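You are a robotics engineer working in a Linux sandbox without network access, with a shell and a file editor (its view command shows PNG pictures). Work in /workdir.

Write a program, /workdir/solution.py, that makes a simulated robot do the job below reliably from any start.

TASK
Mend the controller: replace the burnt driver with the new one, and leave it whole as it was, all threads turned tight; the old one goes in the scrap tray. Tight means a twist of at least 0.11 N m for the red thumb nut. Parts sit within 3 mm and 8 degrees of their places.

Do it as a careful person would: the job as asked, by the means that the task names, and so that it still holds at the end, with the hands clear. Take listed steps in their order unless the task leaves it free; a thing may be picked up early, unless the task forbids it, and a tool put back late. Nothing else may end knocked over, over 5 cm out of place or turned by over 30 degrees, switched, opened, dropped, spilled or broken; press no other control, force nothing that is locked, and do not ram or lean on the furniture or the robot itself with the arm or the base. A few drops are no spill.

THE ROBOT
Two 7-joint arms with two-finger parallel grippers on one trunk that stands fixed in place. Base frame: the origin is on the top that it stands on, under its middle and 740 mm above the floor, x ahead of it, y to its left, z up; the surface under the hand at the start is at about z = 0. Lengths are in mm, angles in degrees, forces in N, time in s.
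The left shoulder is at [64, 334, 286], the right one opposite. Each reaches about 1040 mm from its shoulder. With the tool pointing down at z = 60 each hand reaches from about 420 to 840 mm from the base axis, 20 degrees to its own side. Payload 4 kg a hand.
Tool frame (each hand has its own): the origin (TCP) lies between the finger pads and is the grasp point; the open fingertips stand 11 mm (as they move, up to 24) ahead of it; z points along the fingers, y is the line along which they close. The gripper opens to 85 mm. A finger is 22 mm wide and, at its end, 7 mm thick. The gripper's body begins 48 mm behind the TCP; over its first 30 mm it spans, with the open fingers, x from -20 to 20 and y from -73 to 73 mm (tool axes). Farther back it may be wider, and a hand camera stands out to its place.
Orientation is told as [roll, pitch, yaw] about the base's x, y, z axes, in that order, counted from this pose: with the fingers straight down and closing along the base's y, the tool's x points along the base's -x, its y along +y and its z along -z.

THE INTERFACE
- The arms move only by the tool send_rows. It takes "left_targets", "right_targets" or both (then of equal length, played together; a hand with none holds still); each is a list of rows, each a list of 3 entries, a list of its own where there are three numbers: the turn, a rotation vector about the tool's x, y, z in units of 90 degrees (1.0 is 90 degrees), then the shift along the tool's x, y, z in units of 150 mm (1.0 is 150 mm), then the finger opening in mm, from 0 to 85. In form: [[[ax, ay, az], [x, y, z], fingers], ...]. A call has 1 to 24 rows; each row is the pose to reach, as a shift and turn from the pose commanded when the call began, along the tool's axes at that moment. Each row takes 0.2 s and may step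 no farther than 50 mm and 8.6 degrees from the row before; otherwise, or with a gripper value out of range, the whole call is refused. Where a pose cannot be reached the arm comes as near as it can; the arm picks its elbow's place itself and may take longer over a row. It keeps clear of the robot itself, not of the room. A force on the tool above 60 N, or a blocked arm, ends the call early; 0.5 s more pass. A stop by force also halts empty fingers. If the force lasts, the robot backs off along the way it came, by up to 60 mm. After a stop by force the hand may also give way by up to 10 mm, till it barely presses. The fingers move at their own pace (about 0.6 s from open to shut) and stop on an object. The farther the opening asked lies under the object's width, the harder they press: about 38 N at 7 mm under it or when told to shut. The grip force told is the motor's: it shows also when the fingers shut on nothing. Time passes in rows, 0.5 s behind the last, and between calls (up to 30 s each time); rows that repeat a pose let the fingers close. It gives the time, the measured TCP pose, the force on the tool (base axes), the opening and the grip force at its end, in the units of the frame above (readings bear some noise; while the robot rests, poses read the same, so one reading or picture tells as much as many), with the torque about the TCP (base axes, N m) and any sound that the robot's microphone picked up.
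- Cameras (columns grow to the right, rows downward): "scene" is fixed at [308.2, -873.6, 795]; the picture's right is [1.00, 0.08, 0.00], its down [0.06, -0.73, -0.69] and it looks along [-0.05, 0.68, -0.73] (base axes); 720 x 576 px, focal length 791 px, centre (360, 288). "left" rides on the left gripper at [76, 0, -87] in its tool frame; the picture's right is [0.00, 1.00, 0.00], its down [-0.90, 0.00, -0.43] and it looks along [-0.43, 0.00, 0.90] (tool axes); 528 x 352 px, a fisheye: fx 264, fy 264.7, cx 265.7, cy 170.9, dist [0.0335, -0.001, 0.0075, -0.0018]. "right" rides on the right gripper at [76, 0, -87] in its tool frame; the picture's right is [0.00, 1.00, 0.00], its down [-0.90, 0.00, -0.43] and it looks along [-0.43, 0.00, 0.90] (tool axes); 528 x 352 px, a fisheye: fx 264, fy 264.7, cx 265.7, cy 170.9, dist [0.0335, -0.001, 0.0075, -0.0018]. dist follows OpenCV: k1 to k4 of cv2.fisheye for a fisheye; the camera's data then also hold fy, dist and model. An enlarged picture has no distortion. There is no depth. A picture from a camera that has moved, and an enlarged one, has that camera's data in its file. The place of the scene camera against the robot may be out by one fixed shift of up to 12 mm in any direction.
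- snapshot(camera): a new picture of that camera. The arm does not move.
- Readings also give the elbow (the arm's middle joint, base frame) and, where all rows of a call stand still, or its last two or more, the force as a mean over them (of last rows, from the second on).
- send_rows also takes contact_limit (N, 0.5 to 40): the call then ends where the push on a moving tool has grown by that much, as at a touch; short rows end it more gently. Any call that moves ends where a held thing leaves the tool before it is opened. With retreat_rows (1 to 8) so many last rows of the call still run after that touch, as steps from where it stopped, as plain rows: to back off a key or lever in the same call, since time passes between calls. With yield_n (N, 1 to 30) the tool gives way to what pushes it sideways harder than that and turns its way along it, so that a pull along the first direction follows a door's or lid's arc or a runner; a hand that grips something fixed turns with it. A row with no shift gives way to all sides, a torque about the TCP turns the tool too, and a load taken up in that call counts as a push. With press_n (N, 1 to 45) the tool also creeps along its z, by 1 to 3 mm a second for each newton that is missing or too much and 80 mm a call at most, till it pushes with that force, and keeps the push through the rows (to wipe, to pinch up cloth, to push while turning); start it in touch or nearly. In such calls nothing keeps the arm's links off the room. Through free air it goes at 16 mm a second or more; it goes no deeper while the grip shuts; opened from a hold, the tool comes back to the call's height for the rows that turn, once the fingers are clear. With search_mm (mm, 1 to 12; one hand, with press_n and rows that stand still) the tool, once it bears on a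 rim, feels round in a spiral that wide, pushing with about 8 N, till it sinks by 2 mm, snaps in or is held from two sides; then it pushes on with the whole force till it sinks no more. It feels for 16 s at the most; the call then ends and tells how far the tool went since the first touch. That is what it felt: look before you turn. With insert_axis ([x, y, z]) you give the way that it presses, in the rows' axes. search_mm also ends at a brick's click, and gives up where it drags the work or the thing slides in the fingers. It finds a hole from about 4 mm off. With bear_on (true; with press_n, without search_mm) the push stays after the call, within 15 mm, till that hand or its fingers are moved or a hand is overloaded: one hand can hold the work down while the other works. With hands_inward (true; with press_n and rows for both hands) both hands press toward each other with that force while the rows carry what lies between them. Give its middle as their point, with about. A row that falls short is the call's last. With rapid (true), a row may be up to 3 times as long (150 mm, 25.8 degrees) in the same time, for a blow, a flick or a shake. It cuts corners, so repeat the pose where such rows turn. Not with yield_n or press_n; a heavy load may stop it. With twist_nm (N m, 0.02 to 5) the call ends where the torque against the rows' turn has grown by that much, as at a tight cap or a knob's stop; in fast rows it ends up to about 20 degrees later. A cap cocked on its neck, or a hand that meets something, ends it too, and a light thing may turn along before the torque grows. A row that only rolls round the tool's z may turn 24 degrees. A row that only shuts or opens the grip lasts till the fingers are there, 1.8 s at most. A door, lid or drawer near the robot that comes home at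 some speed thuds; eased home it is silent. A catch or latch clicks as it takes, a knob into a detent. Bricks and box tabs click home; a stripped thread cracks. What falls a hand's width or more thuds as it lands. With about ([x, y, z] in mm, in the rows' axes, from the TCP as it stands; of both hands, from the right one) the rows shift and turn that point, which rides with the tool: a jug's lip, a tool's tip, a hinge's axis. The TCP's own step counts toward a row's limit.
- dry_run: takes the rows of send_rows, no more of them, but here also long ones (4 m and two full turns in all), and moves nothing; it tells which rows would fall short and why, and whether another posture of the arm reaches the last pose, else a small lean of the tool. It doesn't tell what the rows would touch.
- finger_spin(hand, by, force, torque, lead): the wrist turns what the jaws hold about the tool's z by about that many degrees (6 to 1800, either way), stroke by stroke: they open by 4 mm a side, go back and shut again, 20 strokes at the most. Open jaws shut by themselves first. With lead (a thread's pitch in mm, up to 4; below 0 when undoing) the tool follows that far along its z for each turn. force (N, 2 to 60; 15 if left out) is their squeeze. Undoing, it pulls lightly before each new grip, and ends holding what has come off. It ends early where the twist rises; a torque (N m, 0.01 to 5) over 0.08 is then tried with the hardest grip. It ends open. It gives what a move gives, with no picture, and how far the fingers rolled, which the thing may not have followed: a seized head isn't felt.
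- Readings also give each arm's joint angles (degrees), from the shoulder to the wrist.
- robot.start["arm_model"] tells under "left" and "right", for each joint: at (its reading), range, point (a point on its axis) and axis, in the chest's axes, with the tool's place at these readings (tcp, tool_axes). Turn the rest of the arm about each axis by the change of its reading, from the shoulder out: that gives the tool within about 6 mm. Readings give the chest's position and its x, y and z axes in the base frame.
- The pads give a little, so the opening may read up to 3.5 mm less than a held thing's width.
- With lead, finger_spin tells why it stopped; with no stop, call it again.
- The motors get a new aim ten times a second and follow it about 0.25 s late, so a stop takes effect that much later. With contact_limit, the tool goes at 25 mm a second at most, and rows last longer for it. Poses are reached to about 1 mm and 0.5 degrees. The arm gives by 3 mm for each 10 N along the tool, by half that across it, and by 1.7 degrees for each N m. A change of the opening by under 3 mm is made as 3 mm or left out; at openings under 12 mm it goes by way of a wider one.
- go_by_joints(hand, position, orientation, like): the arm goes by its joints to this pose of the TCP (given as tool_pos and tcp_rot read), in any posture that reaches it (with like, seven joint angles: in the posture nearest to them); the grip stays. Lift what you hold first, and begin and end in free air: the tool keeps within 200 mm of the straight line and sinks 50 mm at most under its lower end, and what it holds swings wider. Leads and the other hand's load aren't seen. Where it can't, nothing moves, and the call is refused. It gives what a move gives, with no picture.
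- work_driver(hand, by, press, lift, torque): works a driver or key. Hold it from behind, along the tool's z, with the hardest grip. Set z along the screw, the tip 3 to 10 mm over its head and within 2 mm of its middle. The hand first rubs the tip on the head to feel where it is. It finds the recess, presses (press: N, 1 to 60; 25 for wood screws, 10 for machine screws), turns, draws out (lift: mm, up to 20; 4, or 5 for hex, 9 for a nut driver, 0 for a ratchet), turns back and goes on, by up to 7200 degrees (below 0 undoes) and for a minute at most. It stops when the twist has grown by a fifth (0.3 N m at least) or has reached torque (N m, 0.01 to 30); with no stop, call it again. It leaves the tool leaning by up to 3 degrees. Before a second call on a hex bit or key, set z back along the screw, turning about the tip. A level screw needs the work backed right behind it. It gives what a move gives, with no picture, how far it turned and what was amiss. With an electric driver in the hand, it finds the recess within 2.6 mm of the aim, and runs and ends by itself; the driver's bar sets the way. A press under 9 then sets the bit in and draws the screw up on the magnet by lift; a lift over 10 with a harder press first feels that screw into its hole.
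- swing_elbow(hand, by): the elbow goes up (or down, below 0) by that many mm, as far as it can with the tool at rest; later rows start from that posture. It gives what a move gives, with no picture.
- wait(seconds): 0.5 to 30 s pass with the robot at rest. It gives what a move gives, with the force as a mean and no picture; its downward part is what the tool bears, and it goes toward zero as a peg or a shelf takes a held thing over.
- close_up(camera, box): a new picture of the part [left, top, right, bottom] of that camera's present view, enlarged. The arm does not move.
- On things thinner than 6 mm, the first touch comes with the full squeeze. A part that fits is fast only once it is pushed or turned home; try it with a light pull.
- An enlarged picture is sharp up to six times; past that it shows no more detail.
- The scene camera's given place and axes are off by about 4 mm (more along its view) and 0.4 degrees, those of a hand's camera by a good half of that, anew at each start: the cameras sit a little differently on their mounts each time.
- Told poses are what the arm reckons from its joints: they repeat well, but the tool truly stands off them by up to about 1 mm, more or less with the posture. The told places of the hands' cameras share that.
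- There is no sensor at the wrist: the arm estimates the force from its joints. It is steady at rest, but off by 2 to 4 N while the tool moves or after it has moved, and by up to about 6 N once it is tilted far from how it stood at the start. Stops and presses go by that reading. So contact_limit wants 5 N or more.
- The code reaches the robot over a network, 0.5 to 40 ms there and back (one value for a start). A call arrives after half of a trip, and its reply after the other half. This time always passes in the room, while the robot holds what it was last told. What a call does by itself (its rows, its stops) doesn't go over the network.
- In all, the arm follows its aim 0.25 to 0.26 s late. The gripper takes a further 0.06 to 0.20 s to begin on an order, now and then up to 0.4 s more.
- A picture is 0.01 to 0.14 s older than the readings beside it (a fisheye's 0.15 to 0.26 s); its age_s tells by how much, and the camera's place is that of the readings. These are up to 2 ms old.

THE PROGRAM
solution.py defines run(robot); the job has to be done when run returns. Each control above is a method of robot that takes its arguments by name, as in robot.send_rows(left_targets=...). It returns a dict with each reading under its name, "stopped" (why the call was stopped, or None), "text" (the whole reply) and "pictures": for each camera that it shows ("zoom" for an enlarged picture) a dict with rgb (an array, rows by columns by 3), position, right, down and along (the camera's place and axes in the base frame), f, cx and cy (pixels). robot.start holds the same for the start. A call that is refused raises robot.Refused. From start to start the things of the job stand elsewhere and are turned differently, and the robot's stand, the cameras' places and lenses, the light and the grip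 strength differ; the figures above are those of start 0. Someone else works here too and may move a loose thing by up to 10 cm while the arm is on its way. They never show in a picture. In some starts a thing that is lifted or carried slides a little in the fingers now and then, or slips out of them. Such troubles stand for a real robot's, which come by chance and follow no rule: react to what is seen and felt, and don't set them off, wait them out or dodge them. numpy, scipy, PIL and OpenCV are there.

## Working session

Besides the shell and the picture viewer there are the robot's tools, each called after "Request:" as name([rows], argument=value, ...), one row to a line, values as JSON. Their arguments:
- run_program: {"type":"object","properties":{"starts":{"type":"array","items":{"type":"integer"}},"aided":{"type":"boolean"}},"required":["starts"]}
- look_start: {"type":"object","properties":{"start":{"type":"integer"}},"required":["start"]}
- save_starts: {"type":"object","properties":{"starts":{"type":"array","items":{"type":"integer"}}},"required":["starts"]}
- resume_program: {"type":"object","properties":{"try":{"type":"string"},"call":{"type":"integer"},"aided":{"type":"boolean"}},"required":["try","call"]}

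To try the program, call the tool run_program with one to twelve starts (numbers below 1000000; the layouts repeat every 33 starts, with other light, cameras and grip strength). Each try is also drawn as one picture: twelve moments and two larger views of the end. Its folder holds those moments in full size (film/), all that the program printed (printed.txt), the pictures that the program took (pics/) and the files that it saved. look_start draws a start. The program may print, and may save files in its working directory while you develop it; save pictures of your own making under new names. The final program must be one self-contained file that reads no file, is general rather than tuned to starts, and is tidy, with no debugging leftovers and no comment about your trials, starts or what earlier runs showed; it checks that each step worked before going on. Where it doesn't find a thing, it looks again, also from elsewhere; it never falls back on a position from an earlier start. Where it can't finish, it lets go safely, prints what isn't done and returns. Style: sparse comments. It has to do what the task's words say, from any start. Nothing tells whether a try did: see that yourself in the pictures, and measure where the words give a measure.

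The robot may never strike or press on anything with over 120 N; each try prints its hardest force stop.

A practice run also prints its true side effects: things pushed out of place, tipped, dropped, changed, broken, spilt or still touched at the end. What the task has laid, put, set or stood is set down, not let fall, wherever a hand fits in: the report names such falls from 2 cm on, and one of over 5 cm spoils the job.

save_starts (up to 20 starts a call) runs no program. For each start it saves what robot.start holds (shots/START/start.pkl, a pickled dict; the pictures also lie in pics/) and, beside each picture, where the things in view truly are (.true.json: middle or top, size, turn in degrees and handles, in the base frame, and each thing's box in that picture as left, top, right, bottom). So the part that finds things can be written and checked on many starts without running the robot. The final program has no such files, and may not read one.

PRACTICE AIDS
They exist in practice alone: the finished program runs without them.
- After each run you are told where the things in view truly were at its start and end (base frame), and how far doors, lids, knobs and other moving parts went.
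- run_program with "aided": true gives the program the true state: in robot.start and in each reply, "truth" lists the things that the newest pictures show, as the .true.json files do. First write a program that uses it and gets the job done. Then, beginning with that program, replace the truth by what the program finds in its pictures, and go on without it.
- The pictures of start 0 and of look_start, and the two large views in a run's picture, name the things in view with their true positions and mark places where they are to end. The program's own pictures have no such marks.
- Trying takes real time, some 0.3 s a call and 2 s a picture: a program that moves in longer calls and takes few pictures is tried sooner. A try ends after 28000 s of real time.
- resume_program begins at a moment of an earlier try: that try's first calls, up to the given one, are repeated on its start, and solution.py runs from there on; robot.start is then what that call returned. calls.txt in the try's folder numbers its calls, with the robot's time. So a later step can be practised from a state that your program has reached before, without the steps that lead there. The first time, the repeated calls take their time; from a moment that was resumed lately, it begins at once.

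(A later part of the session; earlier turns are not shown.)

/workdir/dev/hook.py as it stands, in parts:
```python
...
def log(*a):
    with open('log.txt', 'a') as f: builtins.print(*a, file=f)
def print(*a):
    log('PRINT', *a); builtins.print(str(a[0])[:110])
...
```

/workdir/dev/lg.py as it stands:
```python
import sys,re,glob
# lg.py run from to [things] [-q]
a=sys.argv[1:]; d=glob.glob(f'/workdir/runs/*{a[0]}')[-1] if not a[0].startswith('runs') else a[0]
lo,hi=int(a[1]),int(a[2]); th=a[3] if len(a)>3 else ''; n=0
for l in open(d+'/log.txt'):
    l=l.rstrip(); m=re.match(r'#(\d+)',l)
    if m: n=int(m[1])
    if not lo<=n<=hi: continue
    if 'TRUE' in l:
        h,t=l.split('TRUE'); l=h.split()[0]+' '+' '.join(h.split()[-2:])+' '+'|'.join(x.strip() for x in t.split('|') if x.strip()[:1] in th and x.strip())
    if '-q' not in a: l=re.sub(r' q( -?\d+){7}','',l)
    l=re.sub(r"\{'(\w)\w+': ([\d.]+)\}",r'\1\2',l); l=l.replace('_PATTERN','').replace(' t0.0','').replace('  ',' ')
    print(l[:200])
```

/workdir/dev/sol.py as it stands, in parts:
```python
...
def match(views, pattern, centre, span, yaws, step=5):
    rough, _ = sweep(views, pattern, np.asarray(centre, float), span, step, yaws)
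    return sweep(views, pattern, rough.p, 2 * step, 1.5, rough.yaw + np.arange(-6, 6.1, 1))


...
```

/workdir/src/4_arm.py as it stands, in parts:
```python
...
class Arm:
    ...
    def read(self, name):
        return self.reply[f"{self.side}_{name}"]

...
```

```bash
cd /workdir; cat dev/hook.py | head -150; cat src/4_arm.py
```

```text
import pickle, traceback, builtins, time, os
_S = {'n': 0, 'truth': None, 'step': ''}
def log(*a):
    with open('log.txt', 'a') as f: builtins.print(*a, file=f)
def print(*a):
    log('PRINT', *a); builtins.print(str(a[0])[:110])
def _f(v, n=1): return ' '.join(f'{x:.{n}f}' for x in v)
def _fr(f): return 'None' if f is None else f'{_f(f.p)} y{f.yaw:.1f} t{f.tilt:.1f}'
_N = {'plotter controller': 'C', 'fan hood': 'H', 'driver': 'D', 'burnt driver': 'B', 'red thumb nut': 'N', 'scrap tray': 'T', 'leaflet': 'L'}
class Proxy:
    def __init__(s, r): s.r = r; s.start = r.start; s.Refused = r.Refused
    def __getattr__(s, name):
        def call(**k):
            try: r = getattr(s.r, name)(**k)
            except s.r.Refused as e: log('REFUSED', name, e); raise
            _S['n'] += 1
            h = k.get('hand') or ('left' if 'left_targets' in k else 'right' if 'right_targets' in k else None)
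            fs = [f.name for f in traceback.extract_stack()[:-1] if f.name not in ('call', 'send', 'line', 'w', '<lambda>')][-2:]
            if h:
                o = {a: b for a, b in k.items() if not a.endswith('targets') and a != 'hand'}
                extra = ' '.join(l for l in r['text'].split('\n') if not l.startswith(('left', 'right', 'chest', 'clock', 'stopped', 'truth')))[:150]
                log(f"#{_S['n']} t{r['clock']} {'/'.join(fs)} {h[0]}{len(k.get(h + '_targets', []))} {o or ''} p {_f(r[h + '_tool_pos'])} r {_f(r[h + '_tcp_rot'])} F {_f(r[h + '_wrist_force'])} Tz {r[h + '_wrist_torque'][2]} o{r[h + '_opening']} g{r[h + '_finger_force']} q {_f(r[h + '_joint angles'], 0)}", ('STOP ' + r['stopped'][:130]) if r['stopped'] else '', extra)
            else:
                _S['truth'] = r.get('truth')
                log(f"#{_S['n']} t{r.get('clock')} {'/'.join(fs)} {name} {k.get('camera')}", 'TRUE', ' | '.join(f"{_N[t['name']]} {_f(t['centre'], 0)} y{t['yaw']:.0f} t{t['tilt']}" for t in r.get('truth') or [] if 'centre' in t and t['name'] in _N))
            return r
        return call
def _wrap(cls, name, after):
    old = getattr(cls, name)
    def w(*a, **k):
        r = old(*a, **k); after(r, *a); return r
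    setattr(cls, name, w)
def _keep(v):
    if not hasattr(v, 'n'): v.n = _S['n']; v.truth = _S['truth']
def _dump(v, **k):
    os.makedirs('v', exist_ok=True)
    d = dict(v.__dict__); d['colours'] = None; d['clear'] = cv2.imencode('.png', v.clear.astype(np.uint8))[1]; d['rgb'] = cv2.imencode('.png', v.rgb)[1]; d['camera'] = (v.camera.p, v.camera.R)
    pickle.dump((d, k), open(f'v/{v.n:04d}_{k["kind"]}.pkl', 'wb'))
_wrap(View, '__init__', lambda r, v, *a: (_keep(v), _S.update(view=v)))
_fit = fit
def fit(view, parts, guess, *a, **k):
    r = _fit(view, parts, guess, *a, **k); view.best = max(getattr(view, 'best', 0), r[1]); return r
_match = match
def match(views, pattern, *a, **k):
    r = _match(views, pattern, *a, **k); a[1] == 60 and pattern is FALLEN_HOOD_PATTERN or log('   match', [n for n, p in globals().items() if p is pattern][0], _fr(r[0]), f'{r[1]:.2f}'); return r
_pr = lambda f: None if f is None else (f.p, f.R)
def _meas(r, s, t, arm, *a):
    v = _S['view']; log('   MEASURE', t.name, r, _fr(t.frame), f'share {v.best:.2f}')
    _dump(v, kind=t.name.split()[0] + ('open' if t.pattern is OPEN_PATTERN else ''), frame=_pr(t.frame), hand=_pr(arm.frame), side=arm.side, ok=r, filled=list(s.controller.filled), step=_S['step'])
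def _held(r, s, arm, *a):
    v = _S['view']; t = arm.load; f = arm.frame @ t.held; c = f(t.size * UP / 2)
    tt = sorted([x for x in v.truth or [] if 'centre' in x and abs(x['size'][2] - t.size[2]) < 1], key=lambda x: length(x['centre'] - c))
    log('   HELD', t.name, r, _f(stance_of(t.held.inverse())), f'share {v.best:.2f}', *([f"err {_f((c - tt[0]['centre']) @ arm.frame.R)} tt{tt[0]['tilt']}"] if tt else []))
    _dump(v, kind='held' + t.name.split()[0], frame=_pr(f), hand=_pr(arm.frame), side=arm.side, ok=r, ctl=_pr(s.controller.frame), filled=list(s.controller.filled))
def _cal(r, s, arm):
    v = _S['view']; log('   CAL', arm.side, arm.calibrated, _f(arm.mount.p), f'{v.best:.2f}'); _dump(v, kind='cal', hand=_pr(arm.frame), opening=arm.read('opening'), mount=_pr(arm.mount), side=arm.side)
_wrap(Sight, 'measure', _meas); _wrap(Sight, 'measure_held', _held); _wrap(Sight, 'calibrate', _cal)
_wrap(Sight, 'scene_view', lambda v, *a: _dump(v, kind='scene')); _wrap(Sight, 'hand_view', lambda v, *a: _dump(v, kind='wide'))
_wrap(Sight, 'spot', lambda r, s, t, *a: t.pattern or a[1] == 60 or log('   spot', t.name, _fr(r)))
_wrap(Hands, 'choose_grip', lambda r, s, t, *a: log('   grip', t.name, r[0].side, _f(r[1]), r[2]))
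_wrap(Job, 'choose_stroke', lambda r, *a: log('   stroke', r[0].side, _f(r[1]), r[2]))
_wrap(Job, 'touch_socket', lambda r, s, arm, *a: log('   pins off', _f(s.socket().inverse()((arm.frame @ s.spare.held).p), 2)))
_wrap(Hands, 'lower', lambda r, *a: log(f'   lower short {r:.1f}'))
_wrap(Job, 'stroke', lambda r, s, arm, *a: log('   swivel %.0f' % arm.elbow_aside()[0]) if _S['n'] % 5 == 0 else 0)
_att = Job.attempt
def _attempt(s, name, step):
    log('=====', name); _S['step'] = name; _S['job'] = s
    rb = s.robot; s.robot = None
    for a in s.arms: a.robot = None
    try: pickle.dump(_state(s), open(f'state_{_S["n"]}.pkl', 'wb'))
    finally:
        s.robot = rb
        for a in s.arms: a.robot = rb
    return _att(s, name, step)
def _state(s):
    import io
    class P(pickle.Pickler):
        def persistent_id(p, o):
            if isinstance(o, type) and globals().get(o.__name__) is o: return o.__name__
            if isinstance(o, list):
                for n in ('OPEN_PATTERN', 'CLOSED_PATTERN', 'HOODED_PATTERN'):
                    if globals()[n] is o: return n
    b = io.BytesIO(); P(b).dump(s); import zlib; return zlib.compress(b.getvalue(), 1)
Job.attempt = _attempt
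_run = run
RESUME = None
def run(robot):
    try:
        if RESUME:
            import io, zlib
            class U(pickle.Unpickler):
                def persistent_load(p, n): return globals()[n]
            old = U(io.BytesIO(zlib.decompress(pickle.load(open(f'/workdir/runs/{RESUME[0]}/state_{RESUME[1]}.pkl', 'rb'))))).load(); _S['n'] = RESUME[1]
            def init(s, rb):
                s.__dict__.update(old.__dict__); s.robot = rb
                for a in s.arms: a.robot = rb
            Job.__init__ = init; st = Job.steps; Job.steps = lambda s: st(s)[RESUME[2]:RESUME[3]]
        _run(Proxy(robot))
    except Exception: log(traceback.format_exc()); builtins.print('EXC', traceback.format_exc()[-250:])
_route = Room.route
def _rt(s, arm, goal, opening):
    t = time.process_time()
    try: return _route(s, arm, goal, opening)
    except Trouble:
        job = _S['job']; rb = job.robot; job.robot = None
        for a in job.arms: a.robot = None
        job.fail = (arm.side, goal, opening); pickle.dump(_state(job), open(f'route_{_S["n"]}.pkl', 'wb')); job.robot = rb
        for a in job.arms: a.robot = rb
        log('   NOROUTE', arm.side, _f(arm.stance), '->', _f(goal), _f(s.clearance(arm, [arm.stance, goal], opening, arm.load, others=True)), _f(s.clearance(arm, [arm.stance, goal], opening, arm.load))); raise
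    finally:
        if time.process_time() - t > 1: log(f'   slow route {time.process_time() - t:.1f}')
Room.route = _rt
_wrap(Arm, 'picture', lambda v, *a: _S.update(pics=_S.get('pics', [])[-1:] + [v]))
_lie = lie_of
def lie_of(t, views, place):
    t0 = time.process_time(); r = _lie(t, views, place); f = r or place; c = f(t.size * UP / 2)
    tt = sorted([x for v in views for x in v.truth or [] if 'centre' in x and x['name'].split()[-1] == t.name.split()[-1]], key=lambda x: length(x['centre'] - c))
    log('   INSPECT', t.name, _f(c), f'tilt {f.tilt:.0f} yaw {f.yaw:.0f}' if r else 'NONE', *([f"true {_f(tt[0]['centre'], 0)} tilt {tt[0]['tilt']} yaw {tt[0]['yaw']:.0f}"] if tt else []))
    for v in views: _dump(v, kind='insp' + t.name.split()[0], frame=_pr(f), place=_pr(place))
    return r
UPPER_ARM, FOREARM, WRIST = 420.8, 314.4, 329.5
NEAREST, FARTHEST = 246.5, 731.0
PICTURE_AGE = 0.26


def hand_balls(opening):
    """Spheres (x, y, z, radius) that cover a hand, in its frame."""
    half = opening / 2
    pairs = [(0, half + 5, 7, 12), (0, half + 10, 28, 14), (0, half + 16, 55, 18), (0, 42, 82, 24), (-55, 25, 185, 32)]
    middle = [(0, 0, 95, 38), (-82, 0, 114, 26), (52, 0, 117, 26)] + [(0, 0, z, 45) for z in range(135, 340, 48)]
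    return np.array(middle + pairs + [(x, -y, z, r) for x, y, z, r in pairs], float)


def hand_blocks(opening):
    """Convex pieces of a hand that its own camera looks past."""
    half, tip = opening / 2, 20 - np.interp(opening, (0, 15, 30, 60, 85), (23.7, 24.2, 23.5, 18.6, 10.9))
    side = [lattice((-11.7, 11.7), (half - 0.3, half + 7.5), (tip - 0.7, tip + 38)),
            lattice((-12, 12), (half + 5, half + 17), (tip + 7, tip + 40)),
            np.vstack([lattice((-19, 19), (half - 1, half + 24), tip + 36), lattice((-19, 19), (5, 45 + half), 70)])]
    return side + [block * (1, -1, 1) for block in side] + [lattice((-25, 25), (-45, 45), (66, 100))]


def chain(a, b, radius, n):
    t = np.linspace(0, 1, n)[:, None]
    points = np.asarray(a, float)[..., None, :] * (1 - t) + np.asarray(b, float)[..., None, :] * t
    return np.concatenate([points, np.full((*points.shape[:-1], 1), radius)], -1)


class Arm:
    """One arm with its hand and camera. A stance is (x, y, z, yaw, pitch) of the hand, and may add a roll."""

    def __init__(self, robot, side):
        self.robot, self.side, self.reply = robot, side, robot.start
        chest = Frame(robot.start["chest position"], np.transpose(robot.start["chest axes"]))
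        model = robot.start["arm_model"][side]
        joints, self.sense = chest(model["point"]), np.sign(model["axis"][0][2])
        self.shoulder = np.array([*joints[0, :2], joints[1, 2]])
        self.foot = chain(self.shoulder * (1, 1, 0.05), self.shoulder + 35 * UP, 53, 10)
        self.frame = self.measured()
        self.order = min(self.read("opening"), 85.0)
        self.load = None
        self.lens = View(robot.start["pictures"][side])
        self.mount = self.frame.inverse() @ self.lens.camera
        self.mount.R = spin(rotvec_of(self.mount.R))
        self.calibrated, self.cast = False, 0.0
        self.failed = []

    def read(self, name):
        return self.reply[f"{self.side}_{name}"]

    def measured(self):
        R = Rotation.from_euler("xyz", self.read("tcp_rot"), degrees=True).as_matrix()
        return Frame(np.array(self.read("tool_pos")) - R @ TCP, R)

    @property
    def stance(self):
        return stance_of(self.frame)

    @property
    def joints(self):
        """The joint angles, with the first and last counted like the bearing and the twist."""
        return self.sense * np.array(self.read("joint angles"))

    @property
    def here(self):
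        """The polar stance; near half a turn of twist, only the last joint tells which way round that is."""
        polar = self.polar(self.stance)
        if abs(polar[3]) > 150:
            polar[3] = self.joints[6] + wrap(polar[3] - self.joints[6])
        return polar

    def posture(self, stances):
        """Hand axes, leaning a little where the reach needs it, and that lean."""
        R = Rotation.from_euler("ZYX"[:stances.shape[1] - 3], stances[:, 3:], degrees=True).as_matrix()
        wrist = stances[:, :3] + WRIST * R[:, :, 2] - self.shoulder
        radius = length(wrist[:, :2])
        low, high = (np.sqrt(np.maximum(r ** 2 - wrist[:, 2] ** 2, 0)) for r in (NEAREST, FARTHEST))
        lean = np.degrees((np.clip(radius, np.maximum(low, 170), high) - radius) / WRIST)
        return spin(heading(bearing(wrist) + 90) * lean[:, None]) @ R, np.abs(lean)

    def frame_at(self, stance):
        return Frame(stance[:3], self.posture(np.array([stance], float))[0][0])

    def radius(self, points):
        return length(points[..., :2] - self.shoulder[:2])

    def polar(self, stances):
        """(bearing, radius, z, twist of the wrist, pitch) about the arm's foot."""
        turn = bearing(stances[..., :2] - self.shoulder[:2])
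        twist = wrap(stances[..., 3] - turn - 180)
        return np.stack([turn, self.radius(stances), stances[..., 2], twist, stances[..., 4]], -1)

    def unpolar(self, polars):
        turn, radius, z, twist, pitch = polars.T
        place = self.shoulder + radius[:, None] * heading(turn)
        return np.stack([place[:, 0], place[:, 1], z, turn + twist + 180, pitch], -1)

    def has_failed(self, stances):
        """How often the hand has had trouble at about these stances."""
        return sum((length(stances[:, :2] - one[:2]) < 20) & (np.abs(wrap(stances[:, 3] - one[3])) < 40)
                   for one in self.failed)

    def elbow_circle(self, wrists):
        span = np.clip(length(wrists - self.shoulder), 150, UPPER_ARM + FOREARM - 1)[..., None]
        axis = (wrists - self.shoulder) / length(wrists - self.shoulder)[..., None]
        out = (UPPER_ARM ** 2 - FOREARM ** 2 + span ** 2) / (2 * span)
        aside = heading(bearing(axis) + 90) * np.sqrt(UPPER_ARM ** 2 - out ** 2)
        return self.shoulder + out * axis, np.cross(axis, aside), aside

    def joint_room(self, stances):
        """How far the joints stay from their limits, and the wrist from flipping over, with the elbow up."""
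        R = self.posture(stances)[0]
        wrists = stances[:, :3] + WRIST * R[:, :, 2]
        middle, top, aside = self.elbow_circle(wrists)
        forearm = (middle + top - wrists) / FOREARM
        hinge = np.cross(forearm, R[:, :, 2])
        bend = np.degrees(np.arctan2(length(hinge), (forearm * R[:, :, 2]).sum(1)))
        downward = np.degrees((hinge * aside).sum(1) / length(aside)) - 0.4 * length(stances[:, 4:])
        twist = wrap(bearing(np.einsum("ni,nij->nj", hinge, R)) + 90)
        swivel = bearing(wrists - self.shoulder)
        return np.min([168 - np.abs(swivel), 115 - bend, 163 - np.abs(twist), downward], 0)

    def link_balls(self, wrists, elbows):
        return np.concatenate([chain(self.shoulder, elbows, 58, 7)[..., 2:, :], chain(elbows, wrists, 52, 6)], -2)

    def balls_at(self, stances, opening, load=None, swing=25.0):
        """For each stance, spheres that cover the hand with its load, the links, and these as the elbow swings."""
        R = self.posture(stances)[0]
        own = hand_balls(opening) if load is None else np.vstack([hand_balls(opening), load.balls])
        hand = np.tile(own, (len(R), 1, 1))
        hand[..., :3] = stances[:, None, :3] + np.einsum("nij,mj->nmi", R, own[:, :3])
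        wrists = stances[:, :3] + WRIST * R[:, :, 2]
        middle, top, aside = self.elbow_circle(wrists)
        angle = np.radians(swing).reshape(-1, 1)
        swung = [self.link_balls(wrists, middle + top * np.cos(a) + aside * np.sin(a)) for a in (angle, -angle)]
        return hand, self.link_balls(wrists, middle + top), np.concatenate([hand] + swung, 1)

    def balls(self):
        """Spheres that cover the arm as it stands."""
        hand = hand_balls(self.read("opening"))
        hand[:, :3] = self.frame(hand[:, :3])
        elbow = np.array(self.read("elbow"))
        return np.vstack([hand, chain(self.shoulder, elbow, 58, 9), chain(elbow, self.frame(WRIST * UP), 52, 7)])

    def elbow_aside(self):
        """How far the elbow has swung out of the upright plane, as an angle and a distance."""
        middle, top, aside = self.elbow_circle(self.frame(WRIST * UP))
        out = np.array(self.read("elbow")) - middle
        return abs(np.degrees(np.arctan2(out @ aside, out @ top))), abs(out @ aside) / length(aside)

    def raise_elbow(self, beyond=22):
        for _ in range(2):
            angle, distance = self.elbow_aside()
            if angle < beyond or distance < 40:
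                return
            try:
                self.reply = self.robot.swing_elbow(hand=self.side, by=250)
            except self.robot.Refused:
                return

    def is_wound(self):
        """Whether the shoulder or the wrist has drifted half round; with a load, only if a limit is near."""
        drift = max(abs(self.joints[0] - self.here[0]), abs(self.joints[4]) - 30)
        return drift > 90 and (not self.load or np.abs(self.joints[::2]).max() > 150)

    def go_upright(self, stance):
        """Goes by the joints to a stance that has the upper arm about upright and the forearm level."""
        turn, _, _, twist, _ = self.sense * self.polar(stance)
        self.reply = self.robot.go_by_joints(hand=self.side, position=(stance[:3] + TCP).tolist(),
                                             orientation=[0, 0, float(wrap(stance[3]))],
                                             like=[float(turn), 6, 0, 84, 0, 90, float(twist)])
        self.frame = self.measured()

    def send(self, frames, orders=None, **options):
        """Plays one row for each frame; gives why the call stopped early, if it did."""
        orders = orders or [self.order] * len(frames)
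        tool = Frame(self.frame(TCP), self.frame.R @ TOOL_AXES).inverse()
        rows = [[(rotvec_of(tool.R @ f.R @ TOOL_AXES) / 90).tolist(), (tool(f(TCP)) / 150).tolist(), float(order)]
                for f, order in zip(frames, orders)]
        self.reply = self.robot.send_rows(**{f"{self.side}_targets": rows}, **options)
        self.order = orders[-1]
        stopped, reached = self.reply["stopped"], self.measured()
        fell_short = length(reached.p - frames[-1].p) > 3 + 0.7 * length(self.read("wrist_force"))
        self.frame = reached if stopped or fell_short or "press_n" in options else frames[-1]
        return stopped

    def settle(self, gain=0.5):
        """In free air: draws the reckoned pose toward the noisy reading."""
        now = self.measured()
        shift, turn = now.p - self.frame.p, rotvec_of(now.R @ self.frame.R.T)
        if length(shift) > 2 or length(turn) > 1.5:
            gain = 1.0
        self.frame = Frame(self.frame.p + gain * shift, spin(gain * turn) @ self.frame.R)

    def spaced(self, corners, step=42.0):
        """Frames, at most a row apart, from here through these."""
        frames = []
        for start, end in zip([self.frame] + corners, corners):
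            shift, turn = end.p - start.p, rotvec_of(end.R @ start.R.T)
            n = int(np.ceil(max(length(shift) / step, length(turn) / 8.4, 1)))
            frames += [Frame(start.p + shift * t, spin(turn * t) @ start.R) for t in np.arange(1, n + 1) / n]
        return frames

    def line(self, goal, step=30.0, order=None, **options):
        """Goes straight to a frame near by, in one call."""
        frames = self.spaced([goal], max(step, length(goal.p - self.frame.p) / 23.9))
        return self.send(frames, None if order is None else [order] * len(frames), **options)

    def rise(self, by, step=30.0, **options):
        return self.line(self.frame.shifted(by * UP), step, **options)

    def fingers(self, order):
        self.send([self.frame], [order])
        return self.read("opening")

    def grips(self, thing):
        return 1 < self.read("opening") < length(thing.size[1:]) + 1 and self.read("finger_force") > 5

    def picture(self, points=None, border=8):
        """The whole view, or the part of it round these points enlarged."""
        time.sleep(PICTURE_AGE)
        camera = self.frame @ self.mount
        if points is None:
            view = View(self.robot.snapshot(camera=self.side)["pictures"][self.side], camera, self.cast)
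        else:
            pixels = self.lens.pixels(camera.inverse()(points))
            low, high = pixels.min(0), pixels.max(0)
            half = np.clip((high - low).max() / 2 + border, 44, self.lens.size.min() / 2 - 1)
            middle = np.clip((low + high) / 2, half, self.lens.size - half)
            box = [int(v) for v in (*(middle - half), *(middle + half))]
            view = View(self.robot.close_up(camera=self.side, box=box)["pictures"]["zoom"], camera, self.cast)
        for block in hand_blocks(self.read("opening")):
            view.hide(self.frame(block))
        return view


def stance_of(frame):
    return np.array([*frame.p, bearing(frame.R[:, 1]) - 90, np.degrees(np.arctan2(-frame.R[2, 0], frame.R[2, 2]))])
```

```bash
cd /workdir; cat > dev/nip.py <<'EOF'
import re,sys,glob,os
lo=int(sys.argv[1]); hi=int(sys.argv[2]) if len(sys.argv)>2 else 999
for d in sorted(glob.glob('/workdir/runs/*_start*')):
    n=int(os.path.basename(d)[:3])
    if not lo<=n<=hi or not os.path.exists(d+'/log.txt'): continue
    for part in open(d+'/log.txt').read().split('===== ')[1:]:
        if not part.startswith('tighten'): continue
        L=part.split('\n'); T=[]; zs=[]; st=''; side=''; q=''; last=None; trues=[]
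        for l in L:
            m=re.match(r'#(\d+) t\S+ \S+/(\S+) ([lr])(\d+) (.*) p (\S+ \S+ \S+) r \S+ \S+ (\S+) F (\S+ \S+ \S+) Tz (\S+) o(\S+) g(\S+) q ([-\d ]+)',l)
            if m:
                if m[2]=='nip_up': T.append(float(m[9])); side=m[3]; p=[float(x) for x in m[6].split()]; g=m[11]
                if m[2]=='stroke' and 'twist' in m[5]: st+='S' if 'STOP' in l else '.'
            elif 'MEASURE thumb' in l and 'True' in l: zs.append(l.split('True')[1].split()[2])
            if 'TRUE' in l: trues.append([x.split() for x in l.split('TRUE')[1].split('|') if x.strip()[:1]=='N'])
        if not T: continue
        tt=[min(t,key=lambda x:abs(float(x[1])-p[0])+abs(float(x[2])-p[1])) for t in trues[-3:] if t]
        print(os.path.basename(d).replace('_start',':'),part[12],side,st.ljust(20),zs[-1],' '.join(t[3]+t[4] for t in tt).ljust(24),'g'+g[:2],'|',' '.join('%3.0f'%(100*t) for t in T))
EOF
python3 dev/nip.py 30
```

```text
034:66 s r S........S.....SS    56.0 64y46 63y-133 63y-134    g35 |   2  30   9  24  16  26
034:66 f l ...............SS    56.0 64y-104 63y113 63y115    g35 |  -6   1  11  20  19  -3
034:67 s l ...............SS    56.0 64y41 63y-92 63y-94      g34 |  14  33  32  15  -2   7
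034:67 f l .......................SS 56.0 64y38 63y-111 63y-104    g45 |  -2  14  20  33  24  48
034:68 s l ...............SS    56.0 64y121 63y-26 63y-34     g35 |   6  40  18  15  18   5
034:68 f r ...............SS    56.0 64y106 63y-48 63y-40     g43 |  -3   4  10   3 -10  20
034:69 s l ..S.............SS   56.0 63y-154 63y137 63y144    g30 |  22  21  35  18  50  25
034:69 f l ...............SS    56.0 64y109 63y-39 63y-41     g36 |   8  20  43  43  47  30
034:70 s r ................SS   56.0 63y24 63y29 63y26        g31 |  -9  16  15  -1   0  19
034:70 f r ...............SS    56.0 64y121 63y-27 63y-26     g33 | -11   1  20  18  12  17
034:71 s l ........S.....S..SS  56.0 63y136 63y-29 63y-38     g40 |  21  34  27  34  25  18
034:71 f l ...S.........S..SS   56.0 63y175 63y89 63y88       g39 |   6  25  25  45  20  32
034:73 s l ...............SS    56.0 64y154 63y26 63y20       g36 |  -6  16   9  -1  29   4
034:73 f l ...............SS    56.0 64y15 63y-114 63y-123    g36 | -11  21  13  16  -4 -10
034:74 s l ...S...........SS    56.0 64y-88 63y163 63y108     g34 |  -9  12  20  16  14  24
034:74 f l ........S.......SS   56.0 63y-62 63y-97 63y-97     g39 | -13  22  15  17  20  24
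034:75 s l ...............SS    56.0 64y-155 63y59 63y52      g40 |  -4  34  18  38  28  24
034:75 f l ...............SS    56.0 64y-25 63y175 63y-176    g31 |  -5  17  22  28  18  20
034:76 s l ..S.............SS   56.0 63y117 63y53 63y47       g28 |  26  45  29  37  35  53
034:76 f l ......S..SS..SS...SS 56.0 64y-78 63y-91 63y-86     g28 |  31  31  14  17  27  42  31  42  34  53  55  54
034:84 s l ...............SS    56.0 64y-154 63y65 63y58      g31 |   9  29  28  42  19  33
034:84 f l ..............S.SSSS 56.0 63y103 63y103 63y106     g31 |  13  24  23  23  20  24  18  24  21  38  26  21  10  27  30  43  30  34
034:89 s l .......................S........SS 56.0 64y176 63y64 63y61       g32 |  14  29  29  43  37  48
034:89 f l .....S....S.....SS   56.0 63y154 63y28 63y31       g33 |   7  24  28  43  27  30
035:69 s l ...............SS    56.0 64y170 63y24 63y30       g36 |   6  17  12  25  42  35
035:69 f l ..S........S....SS   56.0 63y20 63y-23 63y-28      g29 |  -1  16  39  38  15  34
035:77 s l ...............SS    56.0 64y-166 63y105 63y51     g40 |   7  24  19  16  42  29
035:77 f l ...............SS    56.0 64y-59 63y127 63y133     g40 |   3  13  52  19  26  38
035:78 s l ...............SS    56.0 64y-175 63y37 63y38      g37 |   9  14   8  26  27  31
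035:78 f l ...............SS    56.0 64y-153 63y58 63y54      g37 |   4  34  24  39  24  28
035:79 s r ...............SS    56.0 64y143 63y3 63y-12       g33 |  -5  13   4  14  17  14
035:79 f r ...............SS    56.0 64y-147 63y67 63y68      g33 |  -1  28  20  -3   5  16
035:80 s r ................SS   56.0 63y-162 63y-156 63y-160  g29 | -13   7  25  12  -2  12
035:80 f r ................SS   56.0 63y151 63y161 63y153     g31 | -20  20  14  33  21  16
035:81 s r ................SS   56.0 63y114 63y107 63y100     g38 |   7  20  16  13  18  19
035:81 f l ......S.........SS   56.0 63y7 63y-51 63y-47       g47 |  -9  22  33  34  15  35
035:82 s l ..............SS.SS  56.0 63y-124 63y54 63y50      g32 |  -1   1  -9 -18  -2   3  -2   9  17  22  42  23
035:82 f l ...............SS    56.0 64y-4 63y-151 63y-157    g39 |  -6  36  27  23  21  21
035:83 s l .......S........SS   56.0 63y133 63y71 63y62       g35 | -10   6   5   7  16   6
035:83 f l ..S.............SS   56.0 63y-157 63y175 63y173    g33 | -21   6  17   3  -1 -15
035:85 s r S........S..S.S.S.SS 56.0 63y0 63y-8 63y-3         g34 |  -1  18  -7  13  12   6
035:85 f r ........S....SS..S.SS 56.0 63y2 63y-1 63y-1         g28 |  -7  -5 -13 -18 -16  -9 -13   2   3  -3 -16   1
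035:88 s l ...............SS    56.0 64y-77 63y117 63y121     g29 |   7  11  23  28  43  37
035:88 f l ................SS   56.0 63y0 63y2 63y17          g28 |   0  16  16  21  21  24
035:90 s l .....S..........SS   56.0 63y104 63y64 63y75       g36 |  12  16  30  22  21  25
035:90 f l ...S............SS   56.0 63y153 63y100 63y91      g37 |  16  32   2  41  17  19
039:101 s l ...............SS    56.0 64y160 63y5 63y11        g28 |   2  -3  18  21  36  23
039:101 f r ...............SS    56.0 64y107 63y-50 63y-40     g28 |  15  33  27  32  23  35
039:29 s l .....S.......S..SS   56.0 63y-167 63y72 63y76      g33 | -14   0   4  -9   5  -4
039:29 f l ..S..S.S....S..S.SS  56.0 64y1 63y179 63y54        g34 |  -7  11   8  28 -11   2
039:36 s l ...............SSS   56.0 63y72 63y67 63y77        g41 |  10  17   9  12  27  18  -1  14  13   4  23  13
039:36 f l ...............SS    56.0 64y110 63y-26 63y-29     g32 |   1  21  28  32  14  26
039:40 s l .........S......SSS  56.0 63y-101 63y-107 63y-104  g27 |   8  19  20  10   5  18   6  -3  26  13  19  18
039:40 f l ...............SS    56.0 64y89 63y-70 63y-64      g30 |   0  21  24  14  26  26
039:49 s l ...............SS    56.0 64y-19 63y-157 63y-160   g30 |   7  34  23  26  16  36
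039:49 f l ...............SS    56.0 64y-3 63y-161 63y-155    g31 |   8   7  17  22  31  31
039:5 s l .....S.....S.S...SS  56.0 63y58 63y-88 63y-87      g30 |   2  13   7  33  23  24
039:5 f l S...............SS   56.0 63y83 63y50 63y50        g30 |   0  14  15  16  20  16
039:50 s l SS...............SS  56.0 63y-135 63y50 63y54      g37 | -12   5  19   1  24  48
039:50 f l ...............S.SS  56.0 63y92 63y94 63y105       g37 |   0 -10   8  22  12  15
039:51 s l ...............SS    56.0 64y-169 63y47 63y42      g30 |   7  15  40  42  18  29
039:51 f l ...............SS    56.0 64y-112 63y106 63y98     g30 |   9  28  24  47  41  10
039:67 s l ...............SS    56.0 64y42 63y-100 63y-96     g35 |  -3  -1  26  16  13  20
039:67 f l .......................SS 56.0 64y38 63y-93 63y-94      g36 | -10  13   8  16   5  10
039:75 s l ...............SS    56.0 64y-156 63y63 63y53      g40 |   6  39  24  38  22  16
039:75 f l ...............SS    56.0 64y-23 63y-179 63y-166   g32 |   1  15  17  11  10  32
040:103 s r S....S..........SS   56.0 63y153 63y55 63y43       g34 |   9  25  21  40  31  21
040:103 f r ...............SS    56.0 64y122 63y-24 63y-26     g44 |   0  23  43  41  32  31
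040:104 s l ...S.S...........SS  56.0 63y124 63y-43 63y-42     g37 |  -4   2  11  20  23  -6
040:104 f l .............S...SS  56.0 63y164 63y68 63y70       g46 | -24  23 -14  -3   2   8
040:106 s l ...............SS    56.0 64y61 63y-103 63y-93     g36 | -15  11  15  20  36  22
040:106 f l ...............SS    56.0 64y62 63y-75 63y-82      g34 |  -4  30  20 -12  18  20
040:107 s l ...............SSS   56.0 63y-30 63y-30 63y-43     g30 |   6  -2   7  10  -1  -5  -6  15  17  12   6  -7
040:107 f l ...S............SS   56.0 63y-58 63y-114 63y-107   g37 | -12 -31  -3  -6   9   7
040:108 s l ...............SS    56.0 64y-154 63y59 63y62      g32 |   0   7  15  10  28  10
040:108 f l ................SS   56.0 63y163 63y170 63y173     g31 |   1  21  19  17  10  30
040:109 s l ...............SS    56.0 64y-153 63y68 63y69      g29 |   1  19  24  27  15  17
040:109 f l ...............SS    56.0 64y65 63y-92 63y-89      g38 |   9  27  32  27  28  38
040:110 s l ...........S....SS   56.0 63y39 63y52 63y41        g39 |   2  25  32  43  35  18
040:110 f l ....S...........SS   56.0 63y-178 63y127 63y129    g37 |  11  35  45  37  21  34
040:111 s l .............S...SS  56.0 63y79 63y50 63y50        g37 |   3  11  20  23  19  23
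040:111 f l SS...............SSS 56.0 63y60 63y58 63y60        g37 |   2  12  12  15  12   0  -6  -1   9  30  14   0
040:112 s r ...............SS    56.0 64y-173 63y37 63y35      g31 | -13  12   5  21  10  24
040:112 f r ....S...........SS   56.0 63y124 63y78 63y83       g39 |  -9  17  13   8  35  24
040:113 s r .......S........SS   56.0 63y24 63y5 63y3          g35 |  -9  -4  15  14  14  17
040:113 f r ...............SS    56.0 64y-95 63y133 63y130     g33 | -10  19  41  23  15  33
040:114 s l .........S......SS   56.0 63y-64 63y-103 63y-109   g37 |   2  13  25  19  17   8
040:114 f l S...............SS   56.0 63y-175 63y107 63y111    g37 | -10  25   7  21  16   7
040:115 s l ...............SS    56.0 64y-110 63y100 63y102    g36 |   2  25  22  32  21  19
040:115 f l ...............SSS   56.0 63y-141 63y-154 63y-144  g36 |  16  15  18  31  25  17  13  17   7  31  25  21
044:116 s l .....S....S...S..SS  56.0 63y-106 63y88 63y70      g28 |   6  10   3  -5  24  29
044:116 f l S....S.......SS      56.5 64y94 64y-65 64y-151     g27 | -17 -19   0  -9  -8  -3
044:117 s l ...............SSS   56.0 63y57 63y59 63y60        g38 |  11  16  18  41  12  21   6  21   5  40  23  27
044:117 f l ...............SS    56.0 64y-111 63y104 63y100    g38 |   6  20  26  31  35  20
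044:118 s r .....S..S.......SS   56.0 63y77 63y4 63y4          g43 |  10  27  29  15  48  41
044:118 f r ...............SS    56.0 64y113 63y-32 63y-37     g43 |   3  25  28  22  12  39
044:121 s l ...S.....SS......SS  56.0 63y-8 63y111 63y118      g35 |   3  11  26  24  42  36
044:121 f l ...........SS        57.1 65y-78 64y-171 64y86     g43 |   9  24  22  18  27  11
044:122 s l S...............................SS 56.0 64y-91 63y114 63y112     g41 |   2  18  41  33  18  26
044:122 f l ........S.......SS   56.0 63y116 63y43 63y49       g33 |   2  20   5  31  15  -5
044:123 s l ...............SS    56.0 64y-154 63y72 63y73      g39 |  -5   7  21  18  23  26
044:123 f l ..S.S...........SS   56.0 63y-160 63y124 63y124    g32 |   3  20  36  43  41  25
044:124 s r ....S.........S.SS   56.0 63y44 63y39 63y41        g42 |   8  16  27  27  23  39
044:124 f r S.S....S........SS   56.0 63y34 63y23 63y19        g34 |  -5   2  13  17  24  13
044:125 s r ........SS......SSS  56.0 63y41 63y34 63y41        g33 |  18  22  23  14  25  32  12  31  24  26  16  23
044:125 f r ...............SS    56.0 64y17 63y-126 63y-131    g43 |   3  18  14  35  18  42
044:126 s r ...............S.SS  56.0 63y167 63y176 63y179     g28 | -12  -2  -3  11   5   4
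044:126 f r ....S...........SS   56.0 63y97 63y16 63y19        g34 |  -9   5   9  13  18  28
044:127 s l ..S....S.S.......SS  56.0 63y-177 63y54 63y54      g32 |  -4  19  20  28  34  15
044:127 f l .............S..SS   56.0 63y-127 63y164 63y166    g31 |   8   8  31  24  16  36
044:173 s l ...............SS    56.0 64y109 63y-28 63y-30     g34 |  16  33  43  23  27  39
044:173 f l ...............SS    56.0 64y47 63y-131 63y-121    g35 |  27  30  60  45  39  42
044:205 s l S...............SS   56.0 63y-135 63y170 63y166    g42 |  -2  -5  23  28  11  12
044:205 f l ................SS   56.0 63y-163 63y-155 63y-151  g42 |  -4   8  15  31  22  16
```

```bash
cd /workdir; cat > dev/nip2.py <<'EOF'
import re,sys,glob,os
import numpy as np
lo=int(sys.argv[1]); hi=int(sys.argv[2]) if len(sys.argv)>2 else 999
false=[];seated=[];tot=[];n_free=0;D=[];miss=0
for d in sorted(glob.glob('/workdir/runs/*_start*')):
    n=int(os.path.basename(d)[:3])
    if not lo<=n<=hi or not os.path.exists(d+'/log.txt'): continue
    for part in open(d+'/log.txt').read().split('===== ')[1:]:
        if not part.startswith('tighten'): continue
        S=[];T=[];prev=None
        for l in part.split('\n'):
            m=re.match(r'#(\d+) t\S+ \S+/(\S+) ([lr])(\d+) (.*) p (\S+ \S+ \S+) r \S+ \S+ (\S+) F (\S+ \S+ \S+) Tz (\S+) o(\S+) g(\S+) q ([-\d ]+)',l)
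            if not m: continue
            y=float(m[7])
            if m[2]=='stroke' and 'twist' in m[5]: S.append(((prev-y+30)%360-30,'STOP' in l))
            if m[2]=='nip_up': T.append(float(m[9]))
            prev=y
        if not T: continue
        c=np.cumsum([s[0] for s in S])
        for i,(a,st) in enumerate(S):
            before=c[i]-a
            if before<1980:
                n_free+=1
                if st and c[i]<2050: false.append(a)
            elif before>2130:
                if st: seated.append(a)
                else: miss+=1
        k=[i for i,s in enumerate(S) if s[1] and c[i]>2050]
        tot.append((c[k[0]] if k else c[-1]))
        T=np.array(T[-6:]); D.append(T[1:]-T[0])
print(n_free,'false',np.sort(np.round(false)).astype(int))
print('seated',np.sort(np.round(seated)).astype(int),'miss',miss)
print('total',np.sort(np.round(tot)).astype(int))
D=np.array(D);print(D.mean(0).round(3),D.std(0).round(3),D.mean(1).std(), np.sort(D.mean(1)).round(2)[:20])
EOF
python3 dev/nip2.py 30; python3 dev/lg.py 044_start173 0 999 C -q | grep -o "^#[0-9]* [^ ]* [^ ]*.*C [-0-9]* [-0-9]* [0-9]* y[-0-9]*" | awk '{print $1,$3,$(NF-3),$(NF-2),$NF}' | uniq -f2 | tr '\n' ';' | cut -c1-1500
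```

```text
1810 false [  6   8  12  16  16  18  19  19  20  20  22  23  25  27  28  29  32  33
  33  34  35  36  37  37  41  41  43  44  45  45  46  47  48  48  48  49
  49  49  50  50  52  53  54  54  55  57  59  59  61  61  61  62  64  64
  66  66  70  74  74  75  75  75  77  77  77  79  81  82  84  85  86  86
  87  87  94  96  97  98  99 100 103 103 104 104 120 125 130 132 134 134
 134 134 135 135 135 135]
seated [  2   3   3   3   4   4   5   6   6   6   6   6   7   7   7   7   7   7
   7   7   7   7   8   8   8   8   9   9   9   9   9  10  10  10  10  11
  11  11  11  12  12  12  12  12  13  14  14  14  14  14  15  15  16  16
  16  16  16  16  16  16  17  17  17  18  18  18  19  19  19  20  20  20
  21  21  21  22  22  23  23  23  24  25  25  25  27  27  27  27  28  28
  28  28  28  28  29  29  29  30  30  31  31  32  32  33  33  35  38  41
  41  43  44  44  44  47  51  58  68  89 106 116] miss 3
total [1639 1699 2060 2074 2106 2119 2120 2121 2121 2122 2123 2123 2126 2126
 2128 2128 2128 2129 2131 2131 2132 2132 2132 2133 2133 2133 2134 2134
 2135 2136 2136 2137 2137 2137 2137 2137 2138 2138 2138 2138 2139 2139
 2139 2140 2140 2140 2140 2140 2141 2141 2141 2141 2142 2142 2143 2143
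 2143 2143 2143 2143 2144 2144 2144 2144 2145 2146 2146 2146 2146 2146
 2146 2147 2148 2148 2149 2149 2149 2151 2152 2152 2153 2155 2155 2155
 2156 2156 2157 2157 2158 2159 2159 2160 2160 2160 2163 2163 2163 2163
 2164 2166 2169 2170 2170 2171 2172 2175 2177 2178 2179 2179 2181 2188
 2189 2249]
[0.161 0.192 0.219 0.2   0.209] [0.109 0.111 0.117 0.112 0.118] 0.07384600449038253 [0.03 0.06 0.06 0.07 0.07 0.07 0.08 0.08 0.09 0.09 0.09 0.09 0.1  0.1
 0.11 0.11 0.11 0.12 0.12 0.13]
#3 scene 143 -44 y104;#44 right 142 -43 y104;#79 right 143 -44 y104;#93 right 143 -46 y104;#100 right 143 -47 y104;#224 left 144 -47 y104;#235 left 144 -47 y105;#246 left 145 -48 y105;#300 left 140 -51 y95;#309 left 141 -52 y94;#331 left 141 -51 y94;#353 left 142 -51 y94;#358 left 141 -51 y94;
```

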